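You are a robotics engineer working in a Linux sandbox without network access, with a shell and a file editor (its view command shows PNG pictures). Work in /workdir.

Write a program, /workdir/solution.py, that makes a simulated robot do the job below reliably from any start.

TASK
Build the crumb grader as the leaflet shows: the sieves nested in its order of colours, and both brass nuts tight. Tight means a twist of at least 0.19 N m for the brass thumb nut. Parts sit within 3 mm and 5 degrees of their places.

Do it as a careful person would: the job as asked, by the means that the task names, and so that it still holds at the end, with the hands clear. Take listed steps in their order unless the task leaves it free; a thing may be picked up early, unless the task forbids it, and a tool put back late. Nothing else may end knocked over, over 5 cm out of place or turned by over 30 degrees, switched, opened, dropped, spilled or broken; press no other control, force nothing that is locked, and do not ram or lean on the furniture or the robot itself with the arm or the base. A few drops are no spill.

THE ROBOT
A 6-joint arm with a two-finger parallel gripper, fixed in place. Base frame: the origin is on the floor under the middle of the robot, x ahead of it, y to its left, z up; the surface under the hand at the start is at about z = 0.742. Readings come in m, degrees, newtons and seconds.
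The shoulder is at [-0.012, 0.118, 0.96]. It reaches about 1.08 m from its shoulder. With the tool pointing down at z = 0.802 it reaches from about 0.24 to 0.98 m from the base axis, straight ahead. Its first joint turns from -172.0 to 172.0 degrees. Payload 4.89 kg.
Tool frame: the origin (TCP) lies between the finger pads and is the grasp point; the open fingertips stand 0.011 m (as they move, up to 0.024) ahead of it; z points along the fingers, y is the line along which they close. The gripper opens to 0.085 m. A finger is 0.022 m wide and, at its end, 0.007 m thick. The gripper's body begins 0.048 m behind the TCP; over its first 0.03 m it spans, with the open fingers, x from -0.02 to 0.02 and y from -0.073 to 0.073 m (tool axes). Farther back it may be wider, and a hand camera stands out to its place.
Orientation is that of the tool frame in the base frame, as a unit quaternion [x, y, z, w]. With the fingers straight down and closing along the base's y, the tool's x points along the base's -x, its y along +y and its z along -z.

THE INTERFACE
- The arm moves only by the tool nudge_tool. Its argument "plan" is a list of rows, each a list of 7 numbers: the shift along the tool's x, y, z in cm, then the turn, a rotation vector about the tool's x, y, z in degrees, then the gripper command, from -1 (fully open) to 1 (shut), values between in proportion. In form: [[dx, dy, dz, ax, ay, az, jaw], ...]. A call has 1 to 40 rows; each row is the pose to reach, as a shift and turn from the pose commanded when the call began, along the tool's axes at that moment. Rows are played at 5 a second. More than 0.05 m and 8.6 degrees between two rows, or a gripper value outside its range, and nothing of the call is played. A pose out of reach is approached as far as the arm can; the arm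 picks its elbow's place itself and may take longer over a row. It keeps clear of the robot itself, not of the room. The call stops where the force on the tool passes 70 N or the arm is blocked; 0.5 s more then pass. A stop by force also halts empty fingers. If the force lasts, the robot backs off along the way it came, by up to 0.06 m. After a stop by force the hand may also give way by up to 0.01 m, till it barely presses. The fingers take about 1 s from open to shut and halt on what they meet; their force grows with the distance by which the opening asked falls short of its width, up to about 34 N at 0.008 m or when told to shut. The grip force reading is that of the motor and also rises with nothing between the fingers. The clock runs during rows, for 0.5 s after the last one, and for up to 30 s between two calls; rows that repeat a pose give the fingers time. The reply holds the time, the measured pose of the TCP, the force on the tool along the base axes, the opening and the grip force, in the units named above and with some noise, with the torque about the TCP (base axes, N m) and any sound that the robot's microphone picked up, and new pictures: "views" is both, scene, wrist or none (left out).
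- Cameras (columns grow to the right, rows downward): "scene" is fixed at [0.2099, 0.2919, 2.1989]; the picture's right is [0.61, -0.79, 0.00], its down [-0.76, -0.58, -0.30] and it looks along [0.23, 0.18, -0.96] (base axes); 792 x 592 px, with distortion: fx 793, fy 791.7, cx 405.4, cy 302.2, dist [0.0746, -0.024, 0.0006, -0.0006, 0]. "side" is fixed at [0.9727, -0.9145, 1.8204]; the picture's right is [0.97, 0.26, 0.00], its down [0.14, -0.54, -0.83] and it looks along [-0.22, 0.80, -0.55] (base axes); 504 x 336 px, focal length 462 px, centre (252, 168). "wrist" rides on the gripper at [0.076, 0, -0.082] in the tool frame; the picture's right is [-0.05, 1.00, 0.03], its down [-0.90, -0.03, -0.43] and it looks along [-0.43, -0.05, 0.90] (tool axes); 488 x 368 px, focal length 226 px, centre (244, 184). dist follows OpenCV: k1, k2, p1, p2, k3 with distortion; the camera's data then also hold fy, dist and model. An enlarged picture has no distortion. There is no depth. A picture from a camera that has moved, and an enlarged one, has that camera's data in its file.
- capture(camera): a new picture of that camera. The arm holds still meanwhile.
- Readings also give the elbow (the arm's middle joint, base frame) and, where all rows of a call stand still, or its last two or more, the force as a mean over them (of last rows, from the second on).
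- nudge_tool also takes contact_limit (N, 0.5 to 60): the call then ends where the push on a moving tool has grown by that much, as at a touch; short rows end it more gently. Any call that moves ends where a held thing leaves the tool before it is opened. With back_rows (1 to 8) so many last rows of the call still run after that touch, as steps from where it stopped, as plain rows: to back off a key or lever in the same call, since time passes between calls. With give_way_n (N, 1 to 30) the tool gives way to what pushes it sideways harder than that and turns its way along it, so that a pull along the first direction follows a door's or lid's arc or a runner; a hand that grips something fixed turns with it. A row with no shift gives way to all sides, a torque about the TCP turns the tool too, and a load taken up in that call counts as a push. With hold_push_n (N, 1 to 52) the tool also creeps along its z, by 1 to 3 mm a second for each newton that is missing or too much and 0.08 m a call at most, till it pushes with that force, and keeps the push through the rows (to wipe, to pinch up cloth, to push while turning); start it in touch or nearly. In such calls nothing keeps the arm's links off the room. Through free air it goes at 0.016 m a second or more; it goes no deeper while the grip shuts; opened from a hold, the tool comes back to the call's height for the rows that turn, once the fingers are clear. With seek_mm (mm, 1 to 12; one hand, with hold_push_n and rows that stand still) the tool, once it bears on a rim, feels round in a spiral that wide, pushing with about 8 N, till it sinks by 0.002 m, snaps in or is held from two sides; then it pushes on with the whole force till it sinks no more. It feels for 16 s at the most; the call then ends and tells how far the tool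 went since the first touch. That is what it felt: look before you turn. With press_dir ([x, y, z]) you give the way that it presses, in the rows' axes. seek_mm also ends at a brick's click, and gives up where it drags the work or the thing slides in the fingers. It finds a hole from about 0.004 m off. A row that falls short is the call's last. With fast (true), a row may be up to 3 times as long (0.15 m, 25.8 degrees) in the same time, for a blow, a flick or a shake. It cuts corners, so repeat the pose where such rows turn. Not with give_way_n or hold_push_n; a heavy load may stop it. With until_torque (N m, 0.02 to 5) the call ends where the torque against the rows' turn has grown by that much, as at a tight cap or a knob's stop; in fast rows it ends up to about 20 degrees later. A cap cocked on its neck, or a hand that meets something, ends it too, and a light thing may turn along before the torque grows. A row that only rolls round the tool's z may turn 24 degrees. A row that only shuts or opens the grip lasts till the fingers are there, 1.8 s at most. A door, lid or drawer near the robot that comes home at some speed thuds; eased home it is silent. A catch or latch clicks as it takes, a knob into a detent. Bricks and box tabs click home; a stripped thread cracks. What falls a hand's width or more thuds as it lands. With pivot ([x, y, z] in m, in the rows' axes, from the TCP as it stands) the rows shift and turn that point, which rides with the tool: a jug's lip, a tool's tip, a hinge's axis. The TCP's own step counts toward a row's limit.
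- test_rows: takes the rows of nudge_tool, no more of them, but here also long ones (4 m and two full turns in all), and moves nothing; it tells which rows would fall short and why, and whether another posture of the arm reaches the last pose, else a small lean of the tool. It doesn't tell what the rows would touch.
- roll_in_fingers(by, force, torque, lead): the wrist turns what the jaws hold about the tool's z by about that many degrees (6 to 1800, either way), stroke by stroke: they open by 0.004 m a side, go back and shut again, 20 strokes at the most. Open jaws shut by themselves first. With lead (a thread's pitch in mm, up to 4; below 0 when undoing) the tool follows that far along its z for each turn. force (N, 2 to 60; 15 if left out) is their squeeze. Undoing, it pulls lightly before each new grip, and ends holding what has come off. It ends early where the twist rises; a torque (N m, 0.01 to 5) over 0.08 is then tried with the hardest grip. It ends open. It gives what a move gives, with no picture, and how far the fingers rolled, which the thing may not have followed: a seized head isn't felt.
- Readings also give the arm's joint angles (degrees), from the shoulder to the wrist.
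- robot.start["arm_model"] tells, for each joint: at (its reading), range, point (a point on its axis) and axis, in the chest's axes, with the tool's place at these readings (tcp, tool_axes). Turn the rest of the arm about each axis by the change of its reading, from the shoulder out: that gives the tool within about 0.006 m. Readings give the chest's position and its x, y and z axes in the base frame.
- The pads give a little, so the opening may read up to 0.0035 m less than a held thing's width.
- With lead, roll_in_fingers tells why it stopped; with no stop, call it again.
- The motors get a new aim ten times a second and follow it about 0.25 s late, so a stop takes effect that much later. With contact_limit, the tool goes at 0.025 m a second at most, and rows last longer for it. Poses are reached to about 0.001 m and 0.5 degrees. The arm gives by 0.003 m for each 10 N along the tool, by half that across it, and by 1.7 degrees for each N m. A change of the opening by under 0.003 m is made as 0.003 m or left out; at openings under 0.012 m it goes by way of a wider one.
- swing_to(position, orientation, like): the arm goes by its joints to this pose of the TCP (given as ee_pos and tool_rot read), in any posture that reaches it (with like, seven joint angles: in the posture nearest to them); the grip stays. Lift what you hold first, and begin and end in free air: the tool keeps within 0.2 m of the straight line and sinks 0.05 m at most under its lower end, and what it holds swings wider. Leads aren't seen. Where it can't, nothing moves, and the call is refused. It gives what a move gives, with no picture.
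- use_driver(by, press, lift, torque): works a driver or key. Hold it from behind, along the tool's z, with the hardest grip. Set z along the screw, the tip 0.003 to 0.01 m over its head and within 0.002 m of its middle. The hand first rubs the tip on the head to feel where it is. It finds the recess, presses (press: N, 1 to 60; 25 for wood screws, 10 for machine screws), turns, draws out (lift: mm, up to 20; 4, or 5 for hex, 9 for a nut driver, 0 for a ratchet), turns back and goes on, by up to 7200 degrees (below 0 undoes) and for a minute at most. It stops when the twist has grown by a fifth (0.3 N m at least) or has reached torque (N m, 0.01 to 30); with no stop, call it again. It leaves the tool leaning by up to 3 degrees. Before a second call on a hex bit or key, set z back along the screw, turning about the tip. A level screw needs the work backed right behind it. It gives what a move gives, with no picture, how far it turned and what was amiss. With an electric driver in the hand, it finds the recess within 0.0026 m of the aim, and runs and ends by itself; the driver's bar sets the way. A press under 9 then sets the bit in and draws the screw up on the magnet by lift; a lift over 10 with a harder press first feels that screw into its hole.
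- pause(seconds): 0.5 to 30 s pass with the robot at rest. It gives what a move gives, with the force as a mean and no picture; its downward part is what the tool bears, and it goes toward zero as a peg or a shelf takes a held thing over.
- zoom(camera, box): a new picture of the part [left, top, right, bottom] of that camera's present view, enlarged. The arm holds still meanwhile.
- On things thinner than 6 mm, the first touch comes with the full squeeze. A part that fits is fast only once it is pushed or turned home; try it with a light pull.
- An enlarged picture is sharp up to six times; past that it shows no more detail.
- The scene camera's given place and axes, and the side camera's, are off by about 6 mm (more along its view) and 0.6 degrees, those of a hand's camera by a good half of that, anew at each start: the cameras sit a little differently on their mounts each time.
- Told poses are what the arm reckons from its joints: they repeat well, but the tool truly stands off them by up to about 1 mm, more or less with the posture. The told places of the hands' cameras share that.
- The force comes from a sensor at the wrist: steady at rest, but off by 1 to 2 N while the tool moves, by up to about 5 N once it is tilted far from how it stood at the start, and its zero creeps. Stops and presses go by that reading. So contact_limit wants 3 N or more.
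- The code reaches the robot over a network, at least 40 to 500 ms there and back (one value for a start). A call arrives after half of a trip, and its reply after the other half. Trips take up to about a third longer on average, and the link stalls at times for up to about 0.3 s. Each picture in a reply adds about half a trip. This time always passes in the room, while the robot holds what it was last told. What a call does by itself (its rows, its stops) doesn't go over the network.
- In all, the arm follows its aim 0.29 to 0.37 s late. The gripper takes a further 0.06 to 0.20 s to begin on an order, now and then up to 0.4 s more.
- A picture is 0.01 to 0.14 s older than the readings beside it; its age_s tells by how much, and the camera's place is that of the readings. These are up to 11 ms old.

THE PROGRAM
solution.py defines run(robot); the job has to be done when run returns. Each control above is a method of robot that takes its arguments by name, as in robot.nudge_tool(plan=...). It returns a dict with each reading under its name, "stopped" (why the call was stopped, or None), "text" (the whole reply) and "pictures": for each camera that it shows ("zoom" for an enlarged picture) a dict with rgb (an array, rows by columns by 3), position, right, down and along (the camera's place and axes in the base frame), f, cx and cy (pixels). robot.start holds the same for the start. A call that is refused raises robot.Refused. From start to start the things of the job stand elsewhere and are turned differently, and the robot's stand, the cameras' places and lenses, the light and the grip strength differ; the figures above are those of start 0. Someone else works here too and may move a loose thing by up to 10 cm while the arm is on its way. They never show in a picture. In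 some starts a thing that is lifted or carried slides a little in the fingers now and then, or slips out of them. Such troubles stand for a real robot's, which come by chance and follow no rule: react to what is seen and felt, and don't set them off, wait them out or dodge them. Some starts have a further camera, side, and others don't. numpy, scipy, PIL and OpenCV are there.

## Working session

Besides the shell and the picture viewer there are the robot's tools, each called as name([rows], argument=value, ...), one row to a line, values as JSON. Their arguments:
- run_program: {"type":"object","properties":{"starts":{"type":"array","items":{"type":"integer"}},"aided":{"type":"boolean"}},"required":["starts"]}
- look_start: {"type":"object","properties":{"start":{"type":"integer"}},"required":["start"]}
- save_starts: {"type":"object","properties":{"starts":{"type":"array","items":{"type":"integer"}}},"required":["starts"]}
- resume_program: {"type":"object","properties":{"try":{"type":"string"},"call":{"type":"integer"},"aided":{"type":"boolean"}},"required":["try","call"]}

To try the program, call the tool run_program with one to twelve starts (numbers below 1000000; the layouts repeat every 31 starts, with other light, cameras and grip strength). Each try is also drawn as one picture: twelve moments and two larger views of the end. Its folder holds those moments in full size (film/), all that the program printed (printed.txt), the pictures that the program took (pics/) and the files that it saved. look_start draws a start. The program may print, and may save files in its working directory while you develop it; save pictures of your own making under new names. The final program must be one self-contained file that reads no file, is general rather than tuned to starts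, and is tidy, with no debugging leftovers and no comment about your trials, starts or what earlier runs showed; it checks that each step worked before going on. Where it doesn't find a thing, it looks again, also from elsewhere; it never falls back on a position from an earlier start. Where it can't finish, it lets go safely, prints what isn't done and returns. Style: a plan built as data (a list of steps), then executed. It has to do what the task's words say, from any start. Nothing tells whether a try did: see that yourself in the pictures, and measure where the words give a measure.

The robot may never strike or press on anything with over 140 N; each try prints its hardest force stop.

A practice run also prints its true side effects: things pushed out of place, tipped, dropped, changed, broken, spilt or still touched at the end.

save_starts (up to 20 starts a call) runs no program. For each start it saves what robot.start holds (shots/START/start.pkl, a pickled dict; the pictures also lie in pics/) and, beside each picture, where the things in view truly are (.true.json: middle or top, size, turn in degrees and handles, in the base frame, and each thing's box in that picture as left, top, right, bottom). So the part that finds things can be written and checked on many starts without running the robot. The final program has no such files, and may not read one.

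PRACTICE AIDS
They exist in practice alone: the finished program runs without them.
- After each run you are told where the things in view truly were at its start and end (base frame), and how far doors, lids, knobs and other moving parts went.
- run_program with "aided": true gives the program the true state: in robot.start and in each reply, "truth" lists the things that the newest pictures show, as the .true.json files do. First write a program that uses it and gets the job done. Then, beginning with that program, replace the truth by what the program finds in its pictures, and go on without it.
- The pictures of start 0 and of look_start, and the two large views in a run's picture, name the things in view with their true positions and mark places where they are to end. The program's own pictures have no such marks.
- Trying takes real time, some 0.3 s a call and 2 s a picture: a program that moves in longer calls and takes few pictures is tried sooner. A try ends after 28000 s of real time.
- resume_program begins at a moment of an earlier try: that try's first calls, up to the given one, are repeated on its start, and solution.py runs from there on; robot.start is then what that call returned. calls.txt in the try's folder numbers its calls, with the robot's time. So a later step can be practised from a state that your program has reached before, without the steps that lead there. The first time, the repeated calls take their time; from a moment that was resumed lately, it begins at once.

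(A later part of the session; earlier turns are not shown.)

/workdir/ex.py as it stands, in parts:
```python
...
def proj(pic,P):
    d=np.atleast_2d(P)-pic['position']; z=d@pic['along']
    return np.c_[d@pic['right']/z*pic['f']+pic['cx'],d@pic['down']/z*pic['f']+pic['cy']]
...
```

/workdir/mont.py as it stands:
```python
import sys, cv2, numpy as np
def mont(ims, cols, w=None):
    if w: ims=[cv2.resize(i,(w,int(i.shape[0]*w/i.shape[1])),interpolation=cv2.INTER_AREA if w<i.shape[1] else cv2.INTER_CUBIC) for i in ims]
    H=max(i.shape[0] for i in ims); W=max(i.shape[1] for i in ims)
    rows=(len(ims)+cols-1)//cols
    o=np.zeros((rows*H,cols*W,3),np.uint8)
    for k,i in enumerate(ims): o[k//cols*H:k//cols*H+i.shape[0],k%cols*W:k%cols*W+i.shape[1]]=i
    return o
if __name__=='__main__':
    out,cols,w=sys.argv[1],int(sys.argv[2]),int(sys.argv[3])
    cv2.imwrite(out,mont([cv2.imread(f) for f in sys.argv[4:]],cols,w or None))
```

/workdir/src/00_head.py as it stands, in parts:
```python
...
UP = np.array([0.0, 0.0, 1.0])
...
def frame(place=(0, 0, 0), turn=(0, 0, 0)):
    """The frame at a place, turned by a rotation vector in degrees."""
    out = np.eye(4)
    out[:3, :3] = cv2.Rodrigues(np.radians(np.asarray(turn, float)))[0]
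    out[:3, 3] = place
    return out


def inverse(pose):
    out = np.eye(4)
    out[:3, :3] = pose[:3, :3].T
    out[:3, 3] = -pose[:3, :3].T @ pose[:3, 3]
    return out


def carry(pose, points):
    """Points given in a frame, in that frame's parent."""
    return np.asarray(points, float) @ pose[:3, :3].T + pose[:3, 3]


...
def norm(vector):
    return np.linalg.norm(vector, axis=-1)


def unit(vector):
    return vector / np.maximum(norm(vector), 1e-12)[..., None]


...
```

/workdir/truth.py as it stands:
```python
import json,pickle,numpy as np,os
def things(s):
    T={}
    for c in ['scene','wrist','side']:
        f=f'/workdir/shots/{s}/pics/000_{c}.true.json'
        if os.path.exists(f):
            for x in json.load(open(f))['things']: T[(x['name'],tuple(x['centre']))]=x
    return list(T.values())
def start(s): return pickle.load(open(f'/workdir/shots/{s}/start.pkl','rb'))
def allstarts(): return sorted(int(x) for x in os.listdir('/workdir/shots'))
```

View /workdir/v/a.png

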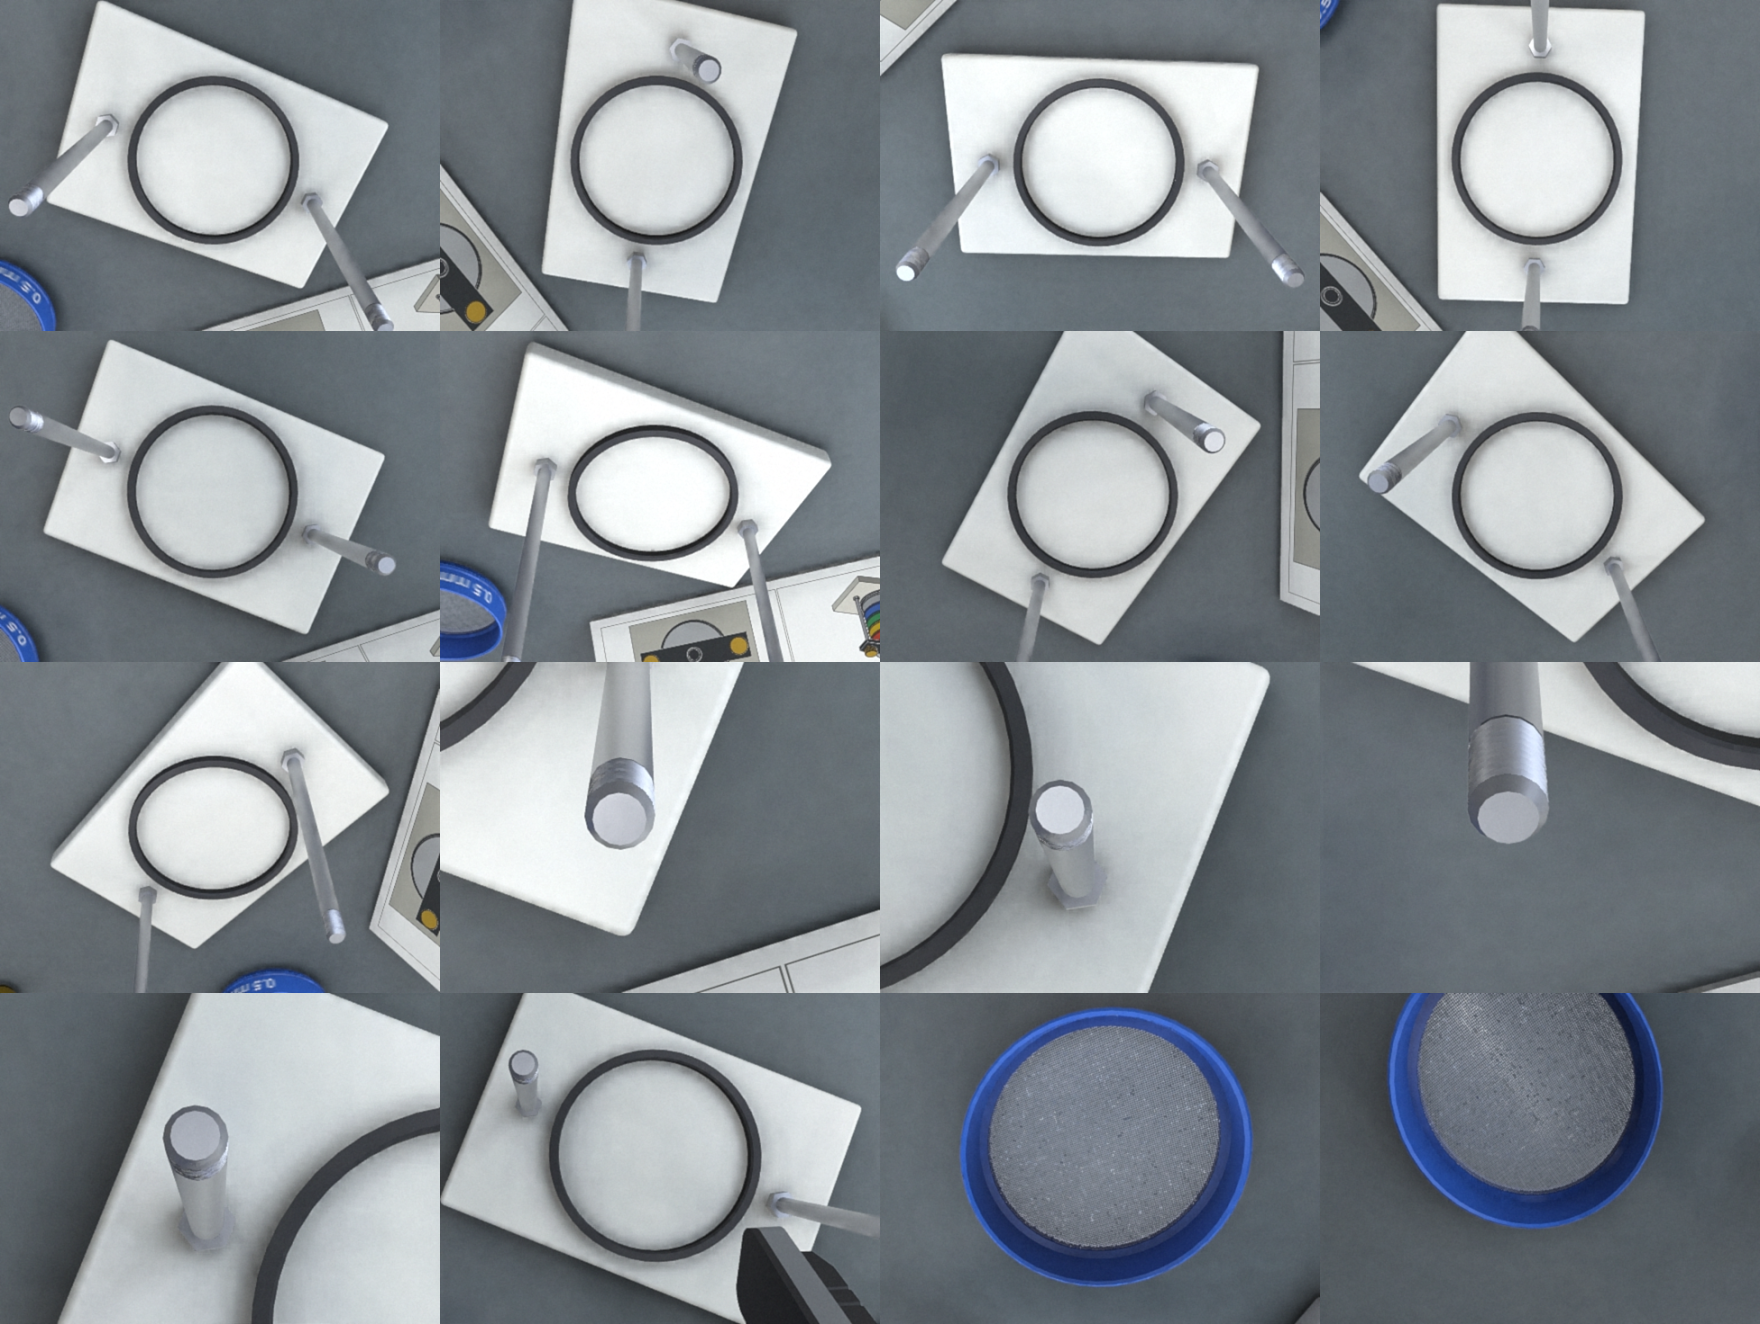

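```bash
cd /workdir; cat > src/10_kin.py <<'E'
# ---------------------------------------------------------------- the arm's kinematics

class Arm:
    """Closed-form kinematics, elbow up. Joints: base, shoulder, elbow, three of the wrist (degrees)."""

    def __init__(self, start):
        model = start["arm_model"]
        base, shoulder, _, elbow, wrist, cross, flange = np.array(model["point"])
        sideways = np.array(model["axis"][1])
        self.base = base + start["chest position"]
        self.shoulder_side = (shoulder - base) @ sideways
        self.elbow_side = (elbow - base) @ sideways
        self.tool_side = (cross - base) @ sideways
        self.upper = norm(elbow - base - self.elbow_side * sideways)
        self.fore = norm(wrist - elbow)
        self.ahead = abs((flange - cross) @ model["axis"][5])
        self.hand = (model["tcp"] - cross) @ model["axis"][6]
        self.limits = np.delete(np.array(model["range"]), 2, axis=0) + [4, -4]
        self.limits[2] = 14, 148
        self.limits[4] = 35, 145

    def joints(self, pose):
        """The joint angles for a tool pose, or None where it is out of reach."""
        centre = pose[:3, 3] - self.hand * pose[:3, 2] - self.base
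        radius = norm(centre[:2])
        if radius < 0.27:
            return None
        swing = np.arctan2(centre[1], centre[0]) - np.arcsin(self.tool_side / radius)
        plane = np.array([[np.cos(swing), np.sin(swing), 0], [-np.sin(swing), np.cos(swing), 0], UP])
        x, y, z = (plane @ pose[:3, :3]).T
        link = unit(np.array([-z[2], 0, z[0]]))
        out, _, high = plane @ centre - self.ahead * link
        bend = (out ** 2 + high ** 2 - self.upper ** 2 - self.fore ** 2) / (2 * self.upper * self.fore)
        if abs(bend) > 1:
            return None
        elbow = np.arccos(bend)
        shoulder = np.arctan2(out, high) - np.arctan2(self.fore * np.sin(elbow), self.upper + self.fore * bend)
        pitch = np.arctan2(-link[2], link[0])
        angles = np.degrees([swing, shoulder, elbow, shoulder + elbow - pitch,
                             np.arccos(np.clip(z[1], -1, 1)), np.arctan2(y @ link, -x @ link)])
        return angles if np.all((angles > self.limits[:, 0]) & (angles < self.limits[:, 1])) else None

    def chain(self, angles):
        """The tool pose and the corners of the arm's links for these joint angles."""
        swing, shoulder, elbow, wrist, side, roll = np.radians(angles)
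        out, across = np.array([np.cos(swing), np.sin(swing), 0]), np.array([-np.sin(swing), np.cos(swing), 0])
        pitch = shoulder + elbow - wrist
        upper = self.base + self.upper * (np.sin(shoulder) * out + np.cos(shoulder) * UP)
        fore = upper + self.fore * (np.sin(shoulder + elbow) * out + np.cos(shoulder + elbow) * UP)
        link = np.cos(pitch) * out - np.sin(pitch) * UP
        under = -np.sin(pitch) * out - np.cos(pitch) * UP
        z = np.sin(side) * under + np.cos(side) * across
        y = np.sin(side) * across - np.cos(side) * under
        centre = fore + self.tool_side * across + self.ahead * link
        pose = np.eye(4)
        pose[:3] = np.c_[np.sin(roll) * y - np.cos(roll) * link, np.cos(roll) * y + np.sin(roll) * link,
                         z, centre + self.hand * z]
        return pose, [upper + self.shoulder_side * across, upper + self.elbow_side * across,
                      fore + self.elbow_side * across, fore + self.tool_side * across, centre]


E
cat > src/20_view.py <<'E'
# ---------------------------------------------------------------- pictures, and fitting shapes to their edges

def camera_pose(picture):
    pose = np.eye(4)
    left, _, right = np.linalg.svd(np.c_[picture["right"], picture["down"], picture["along"]])
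    pose[:3] = np.c_[left @ right, picture["position"]]
    return pose


def sample(image, pixels):
    """Bilinear values of an image at an array of (column, row) pairs."""
    flat = np.asarray(pixels, np.float32).reshape(-1, 2)
    padded = np.pad(flat, ((0, -len(flat) % 512 or 512), (0, 0))).reshape(-1, 512, 2)
    values = cv2.remap(image, padded, None, cv2.INTER_LINEAR, borderMode=cv2.BORDER_REPLICATE)
    return values.reshape(-1, *image.shape[2:])[:len(flat)].reshape(*np.shape(pixels)[:-1], *image.shape[2:])


class View:
    """A picture with its camera. Screens are (pose, solids) pairs that hide what lies behind them."""

    def __init__(self, picture, screens=()):
        self.rgb = picture["rgb"]
        self.pose = camera_pose(picture)
        self.focal = np.array([picture["f"], picture.get("fy", picture["f"])])
        self.centre = np.array([picture["cx"], picture["cy"]]) - 0.5
        self.distortion = picture.get("dist")
        self.size = np.array(self.rgb.shape[1::-1])
        self.screens = list(screens)
        self.tone = cv2.GaussianBlur(np.log(self.rgb.astype(np.float32) + 60), (0, 0), 0.7)

    @property
    def eye(self):
        return self.pose[:3, 3]

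    def distort(self, flat):
        if self.distortion is None:
            return flat
        k1, k2, p1, p2, k3 = self.distortion
        x, y = flat[..., 0], flat[..., 1]
        r = np.minimum(x * x + y * y, 1.6)
        skew = np.stack([2 * p1 * x * y + p2 * (r + 2 * x * x), p1 * (r + 2 * y * y) + 2 * p2 * x * y], -1)
        return flat * (1 + r * (k1 + r * (k2 + r * k3)))[..., None] + skew

    def project(self, points):
        local = (points - self.eye) @ self.pose[:3, :3]
        return self.distort(local[..., :2] / np.maximum(local[..., 2:], 1e-3)) * self.focal + self.centre

    def rays(self, pixels):
        seen = flat = (np.asarray(pixels, float) - self.centre) / self.focal
        for _ in range(8):
            flat = flat + seen - self.distort(flat)
        return unit(flat @ self.pose[:3, :2].T + self.pose[:3, 2])

    def at_height(self, pixels, height):
        rays = self.rays(pixels)
        return self.eye + rays * (height - self.eye[2]) / np.minimum(rays[..., 2:], -0.05)

    def shows(self, points, border=2):
        pixels = self.project(points)
        shown = np.all((pixels > border) & (pixels < self.size - 1 - border), axis=-1)
        for pose, solids in self.screens:
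            back = inverse(pose)
            shown &= ~hidden(solids, carry(back, points), carry(back, self.eye))
        return shown

    def pixel_size(self, point):
        return (point - self.eye) @ self.pose[:3, 2] / self.focal[0]


@dataclass
class Tube:
    """An upright cylinder, hollow up to the radius inner."""
    outer: float
    low: float
    high: float
    inner: float = 0.0
    x: float = 0.0

    def crosses(self, points, way):
        rise = np.where(abs(way[..., 2]) < 1e-9, 1e-9, way[..., 2])
        ends = (self.low - points[..., 2]) / rise, (self.high - points[..., 2]) / rise
        first, last = np.maximum(np.minimum(*ends), 0), np.minimum(np.maximum(*ends), 1)
        flat, run = points[..., :2] - [self.x, 0], way[..., :2]
        nearest = np.clip(-np.sum(flat * run, -1) / np.maximum(np.sum(run * run, -1), 1e-12), first, last)
        near, entry, leave = (norm(flat + run * t[..., None]) for t in (nearest, first, last))
        return (first < last) & (near < self.outer) & (np.maximum(entry, leave) > self.inner)

    def distance(self, points):
        radius = np.hypot(points[..., 0] - self.x, points[..., 1])
        side = np.maximum(radius - self.outer, self.inner - radius) if self.inner else radius - self.outer
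        over = np.maximum(points[..., 2] - self.high, self.low - points[..., 2])
        return np.hypot(np.maximum(side, 0), np.maximum(over, 0)) + np.minimum(np.maximum(side, over), 0)


@dataclass
class Box:
    low: tuple
    high: tuple

    def crosses(self, points, way):
        way = np.where(abs(way) < 1e-9, 1e-9, way)
        ends = (self.low - points) / way, (self.high - points) / way
        return np.maximum(np.minimum(*ends).max(-1), 0) < np.minimum(np.maximum(*ends).min(-1), 1)

    def distance(self, points):
        over = np.maximum(self.low - points, points - self.high)
        return norm(np.maximum(over, 0)) + np.minimum(over.max(-1), 0)


def hidden(solids, points, eye):
    way = eye - points
    out = np.zeros(points.shape[:-1], bool)
    for solid in solids:
        out |= solid.crosses(points, way)
    return out


# An edge sample is a row: place (3), direction (3), outward side (3), shade, weight. Shade is +1 where the
# outward side looks lighter, -1 where it looks darker and 0 where either may be.

def edge_rows(places, directions, outward, shade=0, weight=1.0):
    rows = np.empty((len(places), 11))
    rows[:, :3], rows[:, 3:6], rows[:, 6:9], rows[:, 9], rows[:, 10] = places, directions, outward, shade, weight
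    return rows


def in_outline(rows, eye, face):
    """Those samples of the edge of a top (face +1) or bottom (face -1) that lie on the thing's outline."""
    way = eye - rows[:, :3]
    return rows[(np.sum(way * rows[:, 6:9], 1) > 0) != (way[:, 2] * face > 0)]


def circle(radius, height, x=0.0, hole=False, count=72, **look):
    turn = (np.arange(count) + 0.5) * 2 * np.pi / count
    spoke = np.c_[np.cos(turn), np.sin(turn), 0 * turn]
    return edge_rows(spoke * radius + [x, 0, height], np.cross(UP, spoke), -spoke if hole else spoke, **look)


def rectangle(half_length, half_width, height, spacing=0.005, **look):
    sides = []
    for sign, (half, off, along, across) in itertools.product(
            (1, -1), ((half_length, half_width, *np.eye(3)[:2]), (half_width, half_length, *np.eye(3)[1::-1]))):
        steps = np.linspace(0.003 - half, half - 0.003, int(2 * round(half, 2) / spacing))
        sides.append(edge_rows(steps[:, None] * along + sign * off * across + height * UP, along, sign * across, **look))
    return np.vstack(sides)


def flanks(radius, low, high, eye, x=0.0, count=10, **look):
    """The two outline sides of an upright cylinder."""
    way = eye[:2] - [x, 0]
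    spread = np.arccos(radius / max(norm(way), radius))
    sides = []
    for turn in np.arctan2(way[1], way[0]) + np.array([spread, -spread]):
        spoke = np.array([np.cos(turn), np.sin(turn), 0])
        places = spoke * radius + [x, 0, 0] + np.linspace(low, high, count)[:, None] * UP
        sides.append(edge_rows(places, UP, spoke, **look))
    return np.vstack(sides)[:2 * count if norm(way) > 2 * radius else 0]


def visible_edges(view, shape, pose):
    """The edge samples of a shape that the view shows. The pose may hold a scale."""
    eye = np.linalg.solve(pose, np.r_[view.eye, 1])[:3]
    rows = shape.edges(eye)
    clear = rows[:, :3] + 0.0003 * rows[:, 6:9] + 0.0006 * unit(eye - rows[:, :3])
    return rows[~hidden(shape.solids, clear, eye) & view.shows(carry(pose, rows[:, :3]))]


def edge_pixels(view, rows, pose):
    """Where edge samples fall in the view, and their normals there, toward the outward side."""
    pixels, along, outward = (view.project(carry(pose, rows[:, :3] + 1e-4 * step))
                              for step in (0, rows[:, 3:6], rows[:, 6:9]))
    normals = unit(along - pixels)[:, ::-1] * [1, -1]
    return pixels, normals * np.where(np.sum(normals * (outward - pixels), 1) < 0, -1, 1)[:, None]


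def edge_strength(change, shade):
    """How strong a change of colour is as an edge of the given shade."""
    return norm(change) * (change.sum(-1) * shade >= 0)


def find_edges(view, rows, pose, reach):
    """For each sample the strongest near edge along its normal: pixel, normal and weight (0 for none)."""
    pixels, normals = edge_pixels(view, rows, pose)
    offsets = np.arange(-np.ceil(reach) - 1.5, np.ceil(reach) + 1.6, 0.5)
    line = pixels[:, None] + offsets[:, None] * normals[:, None]
    beside = (normals[:, ::-1] * [1, -1])[:, None]
    tones = sum(sample(view.tone, line + step * beside) for step in (-1.5, 0, 1.5)) / 3
    strength = edge_strength(tones[:, 2:] - tones[:, :-2], rows[:, 9:10])
    before, middle, after = strength[:, :-2], strength[:, 1:-1], strength[:, 2:]
    peaks = np.where((middle >= before) & (middle >= after), middle, 0)
    best = np.argmax(np.minimum(peaks, 0.06 + 0.2 * peaks) * np.exp(-1.5 * (offsets[2:-2] / reach) ** 2), axis=1)
    before, middle, after = (values[np.arange(len(rows)), best] for values in (before, peaks, after))
    offset = offsets[2:-2][best] + np.clip(0.25 * (after - before) / np.maximum(2 * middle - before - after, 1e-6), -0.3, 0.3)
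    return pixels + offset[:, None] * normals, normals, np.clip((middle - 0.012) / 0.03, 0, 1) * rows[:, 10]


def fit_edges(views, shape, arrange, values, leeway, reaches=(6, 4, 2.5, 2)):
    """Changes the values, by about their leeway at most, till the shape's edges lie on those in the views.

    arrange(values) gives the shape's pose for each view. Returns the values and the share of edges that fit.
    """
    first = values = np.array(values, float)
    share = 0.0
    for reach in reaches:
        found = []
        for view, pose in zip(views, arrange(values)):
            rows = visible_edges(view, shape, pose)
            found.append((view, rows, *find_edges(view, rows, pose, reach)))
        expected = sum(rows[:, 10].sum() for _, rows, *_ in found)
        if expected < 10:
            return values, 0.0
        weights = np.concatenate([entry[-1] for entry in found])

        def misses(trial):
            return np.concatenate([np.sum((view.project(carry(pose, rows[:, :3])) - pixels) * normals, 1)
                                   for (view, rows, pixels, normals, _), pose in zip(found, arrange(trial))])

        steps = 1e-3 * np.array(leeway, float)
        miss = misses(values)
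        slopes = np.array([(misses(values + step) - miss) * 1e3 for step in np.diag(steps)]).T
        for softness in reach * np.array([1, 0.5, 0.25, 0.25]):
            trust = slopes.T * (weights / (1 + (miss / softness) ** 2))
            values = values - leeway * np.linalg.solve(trust @ slopes + np.eye(len(values)),
                                                       trust @ miss + (values - first) / leeway)
            miss = misses(values)
        share = np.sum(weights * (abs(miss) < 1.2)) / expected
    return values, share


E
cat > dev.py <<'E'
import glob,pickle
exec(''.join(open(f).read() for f in sorted(glob.glob('/workdir/src/*.py'))))
from mont import mont
np.set_printoptions(precision=4,suppress=True,linewidth=200)
def overlay(view,shape,pose,k=2,reach=2):
    im=cv2.resize(np.ascontiguousarray(view.rgb[...,::-1]),None,fx=k,fy=k,interpolation=cv2.INTER_CUBIC)
    rows=visible_edges(view,shape,pose)
    if not len(rows): return im
    px,n=edge_pixels(view,rows,pose); q,_,w=find_edges(view,rows,pose,reach)
    for a,b,c,r in zip(px,q,w,rows):
        ok=c>.3*r[10] and norm(a-b)<1.2
        cv2.circle(im,tuple(int(v) for v in np.round(((a+.5)*k-.5)*8)),10,(0,255,0) if ok else (255,0,255),-1,cv2.LINE_AA,3)
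    return im
E
cat > t_kin.py <<'E'
from dev import *
from truth import *
s=start(22); arm=Arm(s); print(vars(arm))
D=pickle.load(open('runs/005_start22/data.pkl','rb'))
for n,p,l in D[:20:2]:
    T=np.eye(4); T[:3,:3]=Rotation.from_quat(l['tool_rot']).as_matrix(); T[:3,3]=l['ee_pos']
    q=np.delete(l['joint angles'],2); j=arm.joints(T); print(q,None if j is None else ((j-q).round(1), abs(arm.chain(j)[0]-T).max().round(5)))
E
python3 t_kin.py
cat > t_stand.py <<'E'
from dev import *
D=pickle.load(open('runs/005_start22/data.pkl','rb'))[:14]
V=[View(d[1]) for d in D]; told=[v.pose.copy() for v in V]
class S:
    def __init__(s,d): s.d=d; ro,ri,zp,zr,hl,hw,px,pr,zt,rt=d; s.solids=[Tube(pr,zp,zt-.0015,x=k*px) for k in(1,-1)]
    def raw(s,eye):
        ro,ri,zp,zr,hl,hw,px,pr,zt,rt=s.d
        return [(circle(ro,zr,shade=1),1),(circle(ro,zp,shade=1),-1),(circle(ri,zr,hole=True,shade=1),1),(circle(ri,zp,hole=True,shade=1),-1),
           (rectangle(.09,.06,zp-.0005,shade=-1,weight=.3)*([hl/.09,hw/.06]+[1]*9),1)]+[(flanks(pr,.03,zt-.02,eye,x=k*px,count=16,weight=.5),0) for k in(1,-1)]+[(circle(rt,zt,x=k*px,count=16),0) for k in (1,-1)]
    def edges(s,eye): return np.vstack([in_outline(r,eye,f) if f else r for r,f in s.raw(eye)])
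def free_fit(V,told,S,d,free,x,posef,reaches,fixcam=None):
    d=np.array(d,float); x=np.r_[x,d[free]]; n=len(x)-len(free)
    def un(x):
        e=d.copy(); e[free]=x[n:]; return S(e)
    for reach in reaches:
        F=[]
        for v,P in zip(V,posef(x)):
            sh=un(x); eye=carry(inverse(P),v.eye); allr=np.vstack([r for r,f in sh.raw(eye)]); rows=visible_edges(v,sh,P)
            idx=[int(np.argmin(norm(allr[:,:9]-r[:9]))) for r in rows]
            F.append((v,eye,idx,*find_edges(v,rows,P,reach*max(1,.0004/v.pixel_size(carry(P,rows[:,:3].mean(0)))*.7) if reach>3 else reach)))
        def res(x):
            sh=un(x)
            return np.concatenate([np.sum((v.project(carry(P,np.vstack([r for r,f in sh.raw(eye)])[idx,:3]))-q)*nn,1)*np.sqrt(w) for (v,eye,idx,q,nn,w),P in zip(F,posef(x))])
        r=least_squares(res,x,loss='cauchy',f_scale=reach/4,x_scale='jac',max_nfev=15); x=r.x
    print('med',np.median(abs(r.fun)),x[:n],un(x).d*1000)
    return x[:n],un(x)
if __name__=='__main__':
    s=.935; d=np.array([.054,.049,.012,.016,.095,.065,.07,.004,.1663,.003])*s
    pf=lambda x,N: [t@inverse(frame(x[4:7],x[7:10]))@inverse(t)@frame(x[:3],(0,0,x[3])) for t in told[:N]]
    x=np.r_[.539,.485,.738,100,np.zeros(6)]
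    x,sh=free_fit(V[:9],told,S,d,[0,1],x,lambda x:pf(x,9),[14,10,6])
    x,sh=free_fit(V[:9],told,S,sh.d,[0,1,3,4,5,6,7,8,9],x,lambda x:pf(x,9),[6,4,3,2])
    x,sh=free_fit(V,told,S,sh.d,[0,1,3,4,5,6,7,8,9],x,lambda x:pf(x,14),[4,3,2,2])
    print(sh.d/s*1000)
    cv2.imwrite('v/a.png',mont([overlay(V[i],sh,pf(x,14)[i]) for i in (2,5,9,12)],2))
E
python3 t_stand.py
```

```text
{'base': array([ 0.0601, -0.0001,  0.9599]), 'shoulder_side': np.float64(0.13798197), 'elbow_side': np.float64(0.007062360000000001), 'tool_side': np.float64(0.13400175), 'upper': np.float64(0.42498509908506465), 'fore': np.float64(0.3919772697491527), 'ahead': np.float64(0.09996624000000001), 'hand': np.float64(0.24206222000000002), 'limits': array([[-166.,  166.],
       [ -91.,  108.],
       [  14.,  148.],
       [ -62.,  269.],
       [  35.,  145.],
       [-171.,  171.]])}
[ 34.1  29.6  81.6 111.2  89.7   0. ] (array([ 0. ,  0. , -0.1, -0.1, -0.1,  0. ]), np.float64(0.0))
[  34.    27.8   84.4  112.1   89.8 -160.2] (array([-0. , -0. ,  0. ,  0.1, -0.1,  0. ]), np.float64(0.0))
[34.3 45.5 50.6 81.  90.2 -0.1] (array([ 0. , -0.1,  0.1,  0.1, -0. ,  0. ]), np.float64(0.0))
[ 33.6  29.   82.5 111.4  90.2  79. ] (array([-0. , -0. ,  0. , -0. ,  0. ,  0.1]), np.float64(0.0))
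[ 49.5  27.1  80.8 109.6 110.1  84.9] (array([ 0. ,  0. , -0.1, -0.1, -0.1,  0. ]), np.float64(0.0))
[38.2 72.3  2.3 46.5 88.1  3.4] None
[29.9 49.7 48.8 70.3 92.  -4.1] (array([-0. ,  0.1, -0.1, -0.1,  0. ,  0. ]), np.float64(0.0))
[ 23.6  43.1  80.7 140.2  86.8 -96.4] (array([ 0. , -0. , -0.1, -0. ,  0.1, -0. ]), np.float64(0.0))
[20.6 68.5 19.5 79.3 86.  -1. ] (array([ 0.1, -0. ,  0.1,  0. ,  0. ,  0.1]), np.float64(0.0))
[ 18.9  27.1 134.9 178.   85.6  -7.1] (array([-0. , -0.1,  0. ,  0. , -0.1, -0. ]), np.float64(0.0))
med 0.2999947472169591 [ 0.5388  0.4823  0.7437 99.1442  0.0026  0.0018 -0.0033  0.0689 -0.2457  0.5283] [ 51.3255  46.61    11.22    14.96    88.825   60.775   65.45     3.74   155.4905   2.805 ]
med 0.19204691106816763 [ 0.5388  0.4823  0.7432 99.2647  0.0021 -0.0002 -0.0029 -0.2852 -0.1414  0.4455] [ 51.0191  46.6719  11.22    16.5398  88.8661  60.7259  65.7352   3.6966 150.2997   2.8224]
med 0.2176597841805149 [ 0.5388  0.4824  0.7434 99.5675  0.0009 -0.0006 -0.0015 -0.325   0.1049  0.2033] [ 50.7765  46.3963  11.22    16.5572  88.5294  60.4097  65.4656   3.6868 149.9301   2.7927]
[ 54.3064  49.6217  12.      17.7083  94.6839  64.6093  70.0167   3.9431 160.3531   2.9868]
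```

View /workdir/v/a.png

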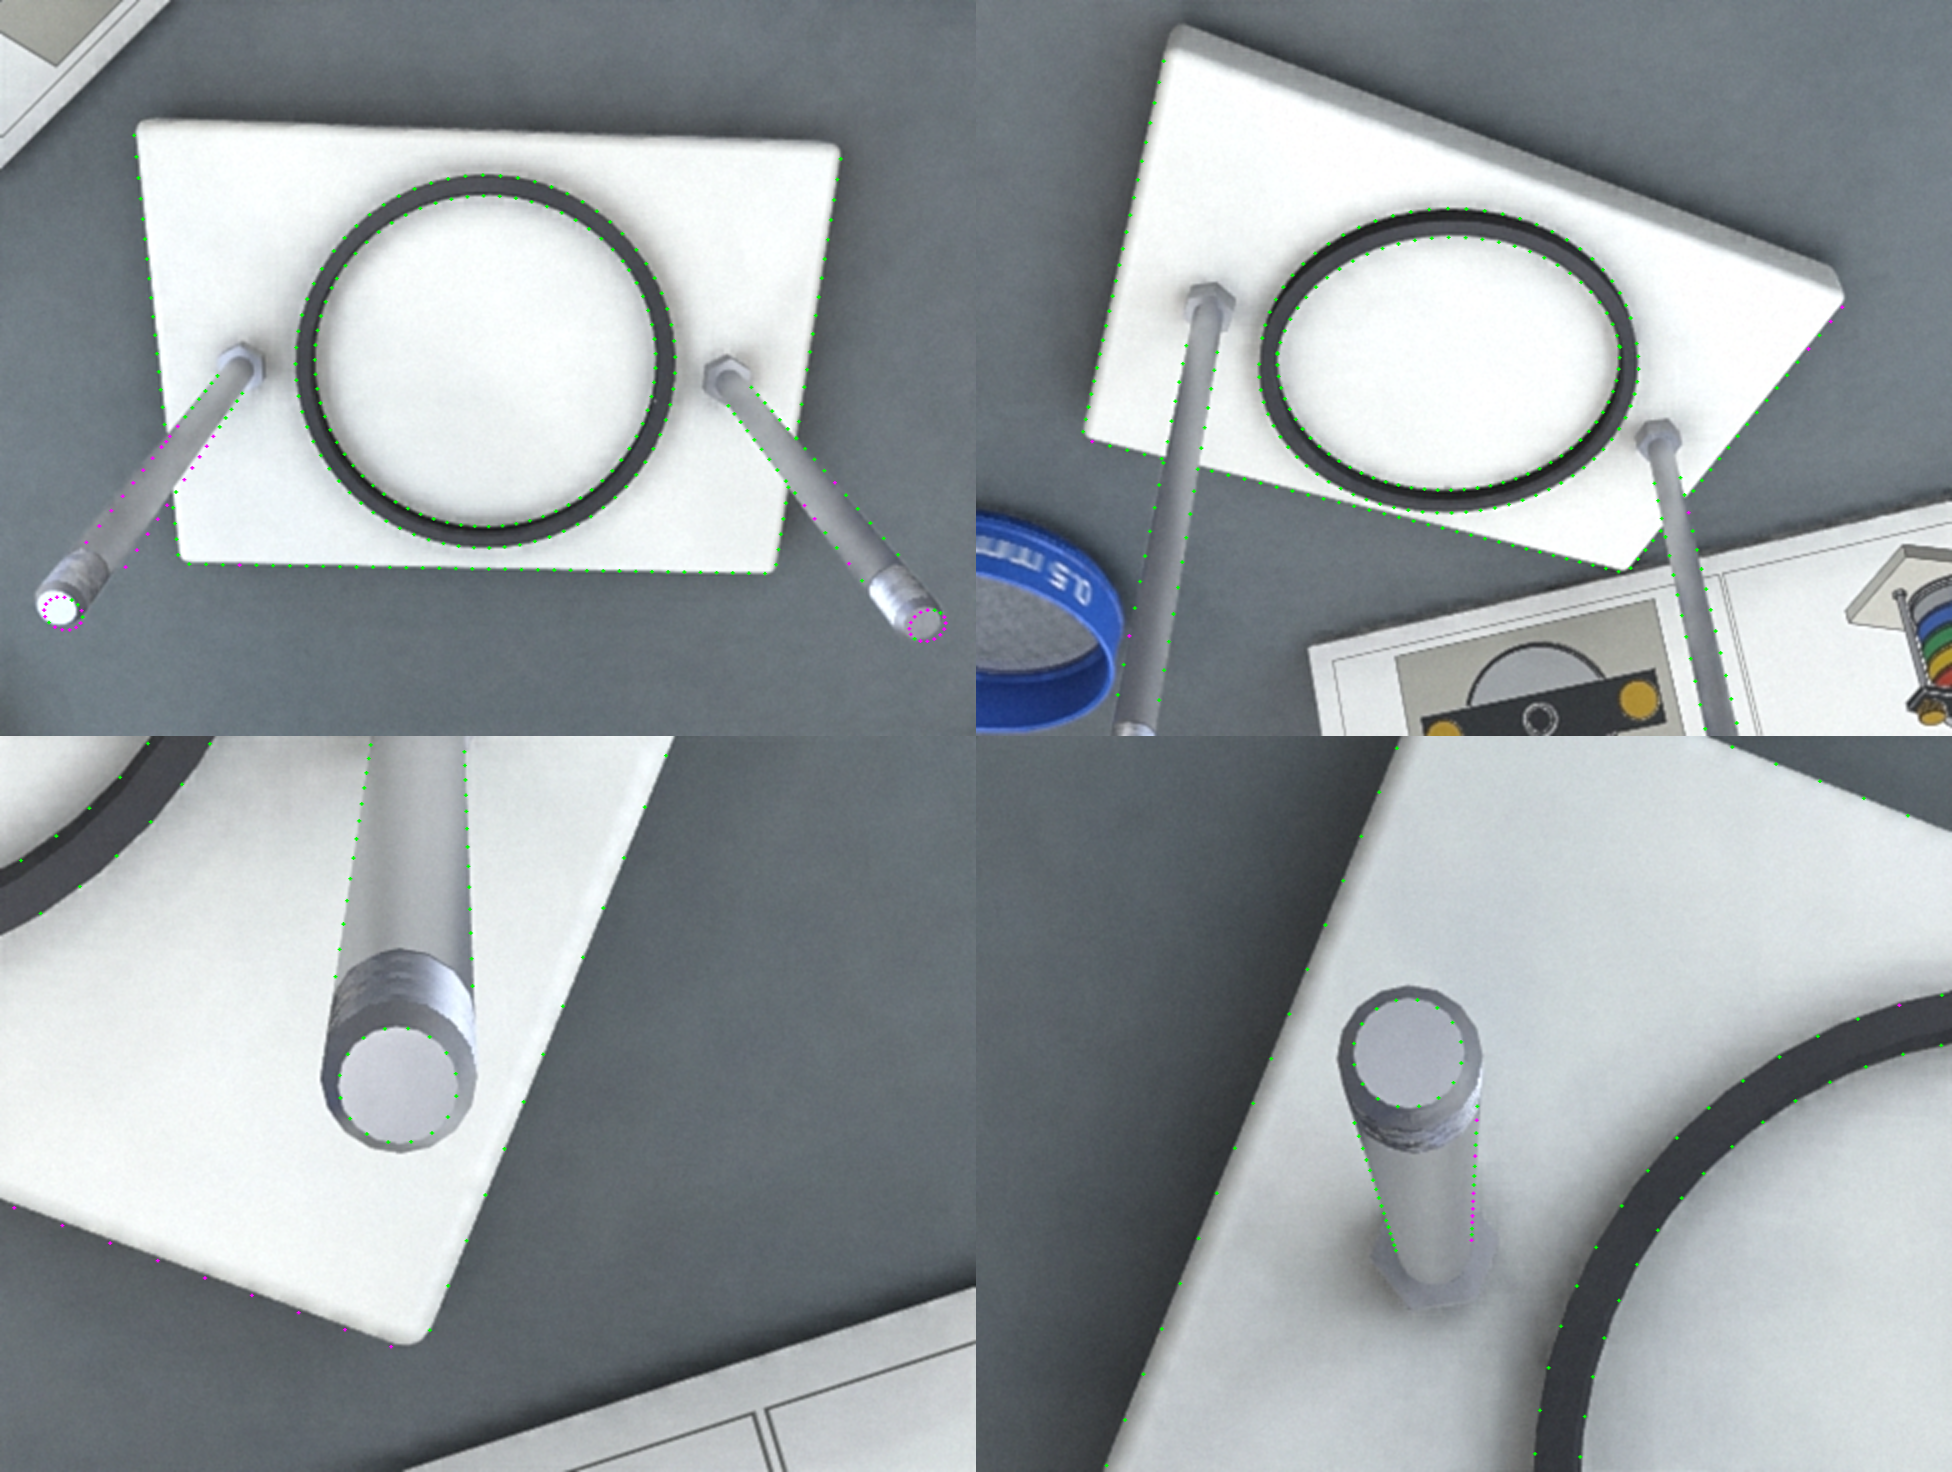

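```bash
cd /workdir; cat > t_stand2.py <<'E'
from t_stand import *
from truth import start
st=start(22); arm=Arm(st)
def tool(l):
    T=np.eye(4); T[:3,:3]=Rotation.from_quat(l['tool_rot']).as_matrix(); T[:3,3]=l['ee_pos']; return T
Q=[np.delete(d[2]['joint angles'],2) for d in D]
M=np.array([inverse(tool(d[2]))@t for d,t in zip(D,told)]); print('mount scatter',M[:,:3,3].std(0)*1000)
s=.935; d=np.array([.0543,.0496,.018,.0237,.0947,.0646,.07,.004,.1663,.003])*s
def make(kind):
    def pf(x):
        out=[]
        for i,(t,q) in enumerate(zip(told,Q)):
            E=np.eye(4); W=frame(x[:3],(0,0,x[3]))
            if 'j' in kind: E=arm.chain(q+np.r_[0,x[10:14],0])[0]@inverse(arm.chain(q)[0])
            if 't' in kind: W=frame(x[:3],(x[10],x[11],0))@frame(turn=(0,0,x[3]))
            F=np.eye(4)
            if 'f' in kind: F=np.diag([1+x[-1],1+x[-1],1,1])
            out.append(t@F@inverse(E@t@frame(x[4:7],x[7:10]))@W)
        return out
    return pf
for kind,n in [('',0),('t',2),('j',4),('tf',3),('jf',5)]:
    x=np.r_[0.5388,0.4824,0.7378,99.5675,0.0009,-0.0006,-0.0015,-0.325,0.1049,0.2033,np.zeros(n)]
    print(kind); pf=make(kind)
    x,sh=free_fit(V,told,S,d,[0,1,3,4,5,6,7,8,9],x,pf,[5,4,3,2]); print(sh.d/s*1000)
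    out=[]
    for v,P in zip(V,pf(x)):
        y,share=fit_edges([v],sh,lambda y:[v.pose@frame(turn=y)@inverse(v.pose)@P],[0,0,0],np.ones(3),(4,2,2)); out.append(np.r_[y,share])
    print(np.array(out).T.round(2))
E
python3 t_stand2.py
```

```text
mount scatter [0.1608 0.1377 0.171 ]

med 0.21865294071856572 [ 0.5388  0.4824  0.7378 99.5715  0.001  -0.0006 -0.0015 -0.3255  0.1028  0.2004] [ 50.7765  46.3945  16.83    22.1589  88.5279  60.4073  65.4674   3.6845 155.5303   2.7905]
[ 54.3065  49.6198  18.      23.6993  94.6822  64.6068  70.0187   3.9406 166.3426   2.9845]
[[ 0.01  0.02  0.01  0.01 -0.04  0.03  0.01 -0.06 -0.06 -0.    0.13  0.01  0.01  0.  ]
 [-0.    0.   -0.06 -0.02 -0.02 -0.   -0.   -0.04  0.06 -0.02  0.02  0.02  0.01  0.03]
 [ 0.01  0.04  0.41  0.1  -0.01 -0.05 -0.14  0.21 -0.31  0.11 -0.19 -0.25  0.03  0.03]
 [ 0.98  0.93  0.89  0.98  0.98  0.99  0.96  0.9   0.98  0.93  0.85  0.83  0.94  0.98]]
t
med 0.19932121568890918 [ 0.5388  0.4822  0.7376 99.5335  0.0018  0.0002 -0.0014 -0.1699 -0.0617  0.2006 -0.2828  0.0643] [ 50.7617  46.4118  16.83    22.2992  88.5069  60.3966  65.4485   3.68   155.6409   2.7963]
[ 54.2906  49.6383  18.      23.8495  94.6597  64.5953  69.9984   3.9358 166.4609   2.9907]
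[[-0.    0.01  0.02  0.02 -0.03  0.02  0.   -0.05 -0.04 -0.02  0.21  0.01  0.   -0.01]
 [-0.    0.01 -0.01 -0.02 -0.02 -0.02 -0.01 -0.   -0.04 -0.05  0.04 -0.02  0.01  0.03]
 [ 0.1  -0.04  0.06  0.02  0.    0.08 -0.02 -0.08  0.2   0.33 -0.56  0.06  0.03 -0.04]
 [ 0.98  0.99  0.99  1.    0.99  0.99  1.    0.98  0.97  0.93  0.79  0.88  0.94  0.98]]
j
med 0.19537630880131832 [ 0.5391  0.4838  0.7377 99.6442  0.0016  0.0001 -0.0013 -0.1497 -0.0144  0.0901 -0.0802  0.0909  0.2255 -0.1334] [ 50.8346  46.4742  16.83    22.3365  88.6113  60.4463  65.48     3.6822 155.9975   2.7964]
[ 54.3686  49.705   18.      23.8893  94.7715  64.6484  70.0321   3.9382 166.8422   2.9908]
[[-0.    0.01  0.03  0.03 -0.06 -0.04 -0.01 -0.05  0.02 -0.01  0.03 -0.    0.01  0.  ]
 [-0.01  0.   -0.01 -0.   -0.03 -0.    0.01 -0.01 -0.02 -0.03  0.03 -0.03  0.01  0.03]
 [ 0.05 -0.02  0.1   0.04  0.02 -0.08 -0.12  0.05 -0.05  0.16  0.04  0.04  0.14  0.04]
 [ 0.98  0.99  0.99  1.    0.99  0.99  1.    0.96  0.97  0.97  0.88  0.89  0.94  0.98]]
tf
med 0.19940549418177464 [ 5.3876e-01  4.8222e-01  7.3760e-01  9.9537e+01  1.8274e-03  2.6717e-04 -1.9747e-03 -1.4623e-01 -6.4629e-02  1.9905e-01 -2.8490e-01  6.7696e-02  5.6691e+09] [ 50.7386  46.3887  16.83    22.2941  88.4634  60.3576  65.4493   3.6797 155.6889   2.7996]
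[ 54.2659  49.6135  18.      23.844   94.6133  64.5536  69.9992   3.9355 166.5122   2.9943]
[[0. 0. 0. 0. 0. 0. 0. 0. 0. 0. 0. 0. 0. 0.]
 [0. 0. 0. 0. 0. 0. 0. 0. 0. 0. 0. 0. 0. 0.]
 [0. 0. 0. 0. 0. 0. 0. 0. 0. 0. 0. 0. 0. 0.]
 [0. 0. 0. 0. 0. 0. 0. 0. 0. 0. 0. 0. 0. 0.]]
jf
med 0.19978684847047615 [ 5.3905e-01  4.8375e-01  7.3778e-01  9.9646e+01  1.6513e-03  2.4139e-04 -1.9717e-03 -1.2405e-01 -1.6376e-02  9.0535e-02 -9.1277e-02  8.8419e-02  2.1290e-01 -1.3143e-01  1.7579e+09] [ 50.8211  46.4575  16.83    22.3014  88.5871  60.4196  65.4826   3.6839 156.0627   2.798 ]
[ 54.3541  49.6872  18.      23.8518  94.7455  64.6199  70.0349   3.94   166.912    2.9926]
[[0. 0. 0. 0. 0. 0. 0. 0. 0. 0. 0. 0. 0. 0.]
 [0. 0. 0. 0. 0. 0. 0. 0. 0. 0. 0. 0. 0. 0.]
 [0. 0. 0. 0. 0. 0. 0. 0. 0. 0. 0. 0. 0. 0.]
 [0. 0. 0. 0. 0. 0. 0. 0. 0. 0. 0. 0. 0. 0.]]
```

```bash
cd /workdir
cat > t_grip.py <<'E'
from dev import *
D=pickle.load(open('runs/005_start22/data.pkl','rb'))[-4:]
def tool(l):
    T=np.eye(4); T[:3,:3]=Rotation.from_quat(l['tool_rot']).as_matrix(); T[:3,3]=l['ee_pos']; return T
ims=[]
for n,p,l in D:
    v=View(p); im=np.ascontiguousarray(v.rgb[...,::-1]); T=tool(l)
    ims.append(im)
cv2.imwrite('v/a.png',mont(ims+[cv2.imread('shots/30/pics/000_scene.png')[380:592,250:630],cv2.imread('shots/26/pics/000_side.png')],2,700))
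E
python3 t_grip.py
```

```text
(no output)
```

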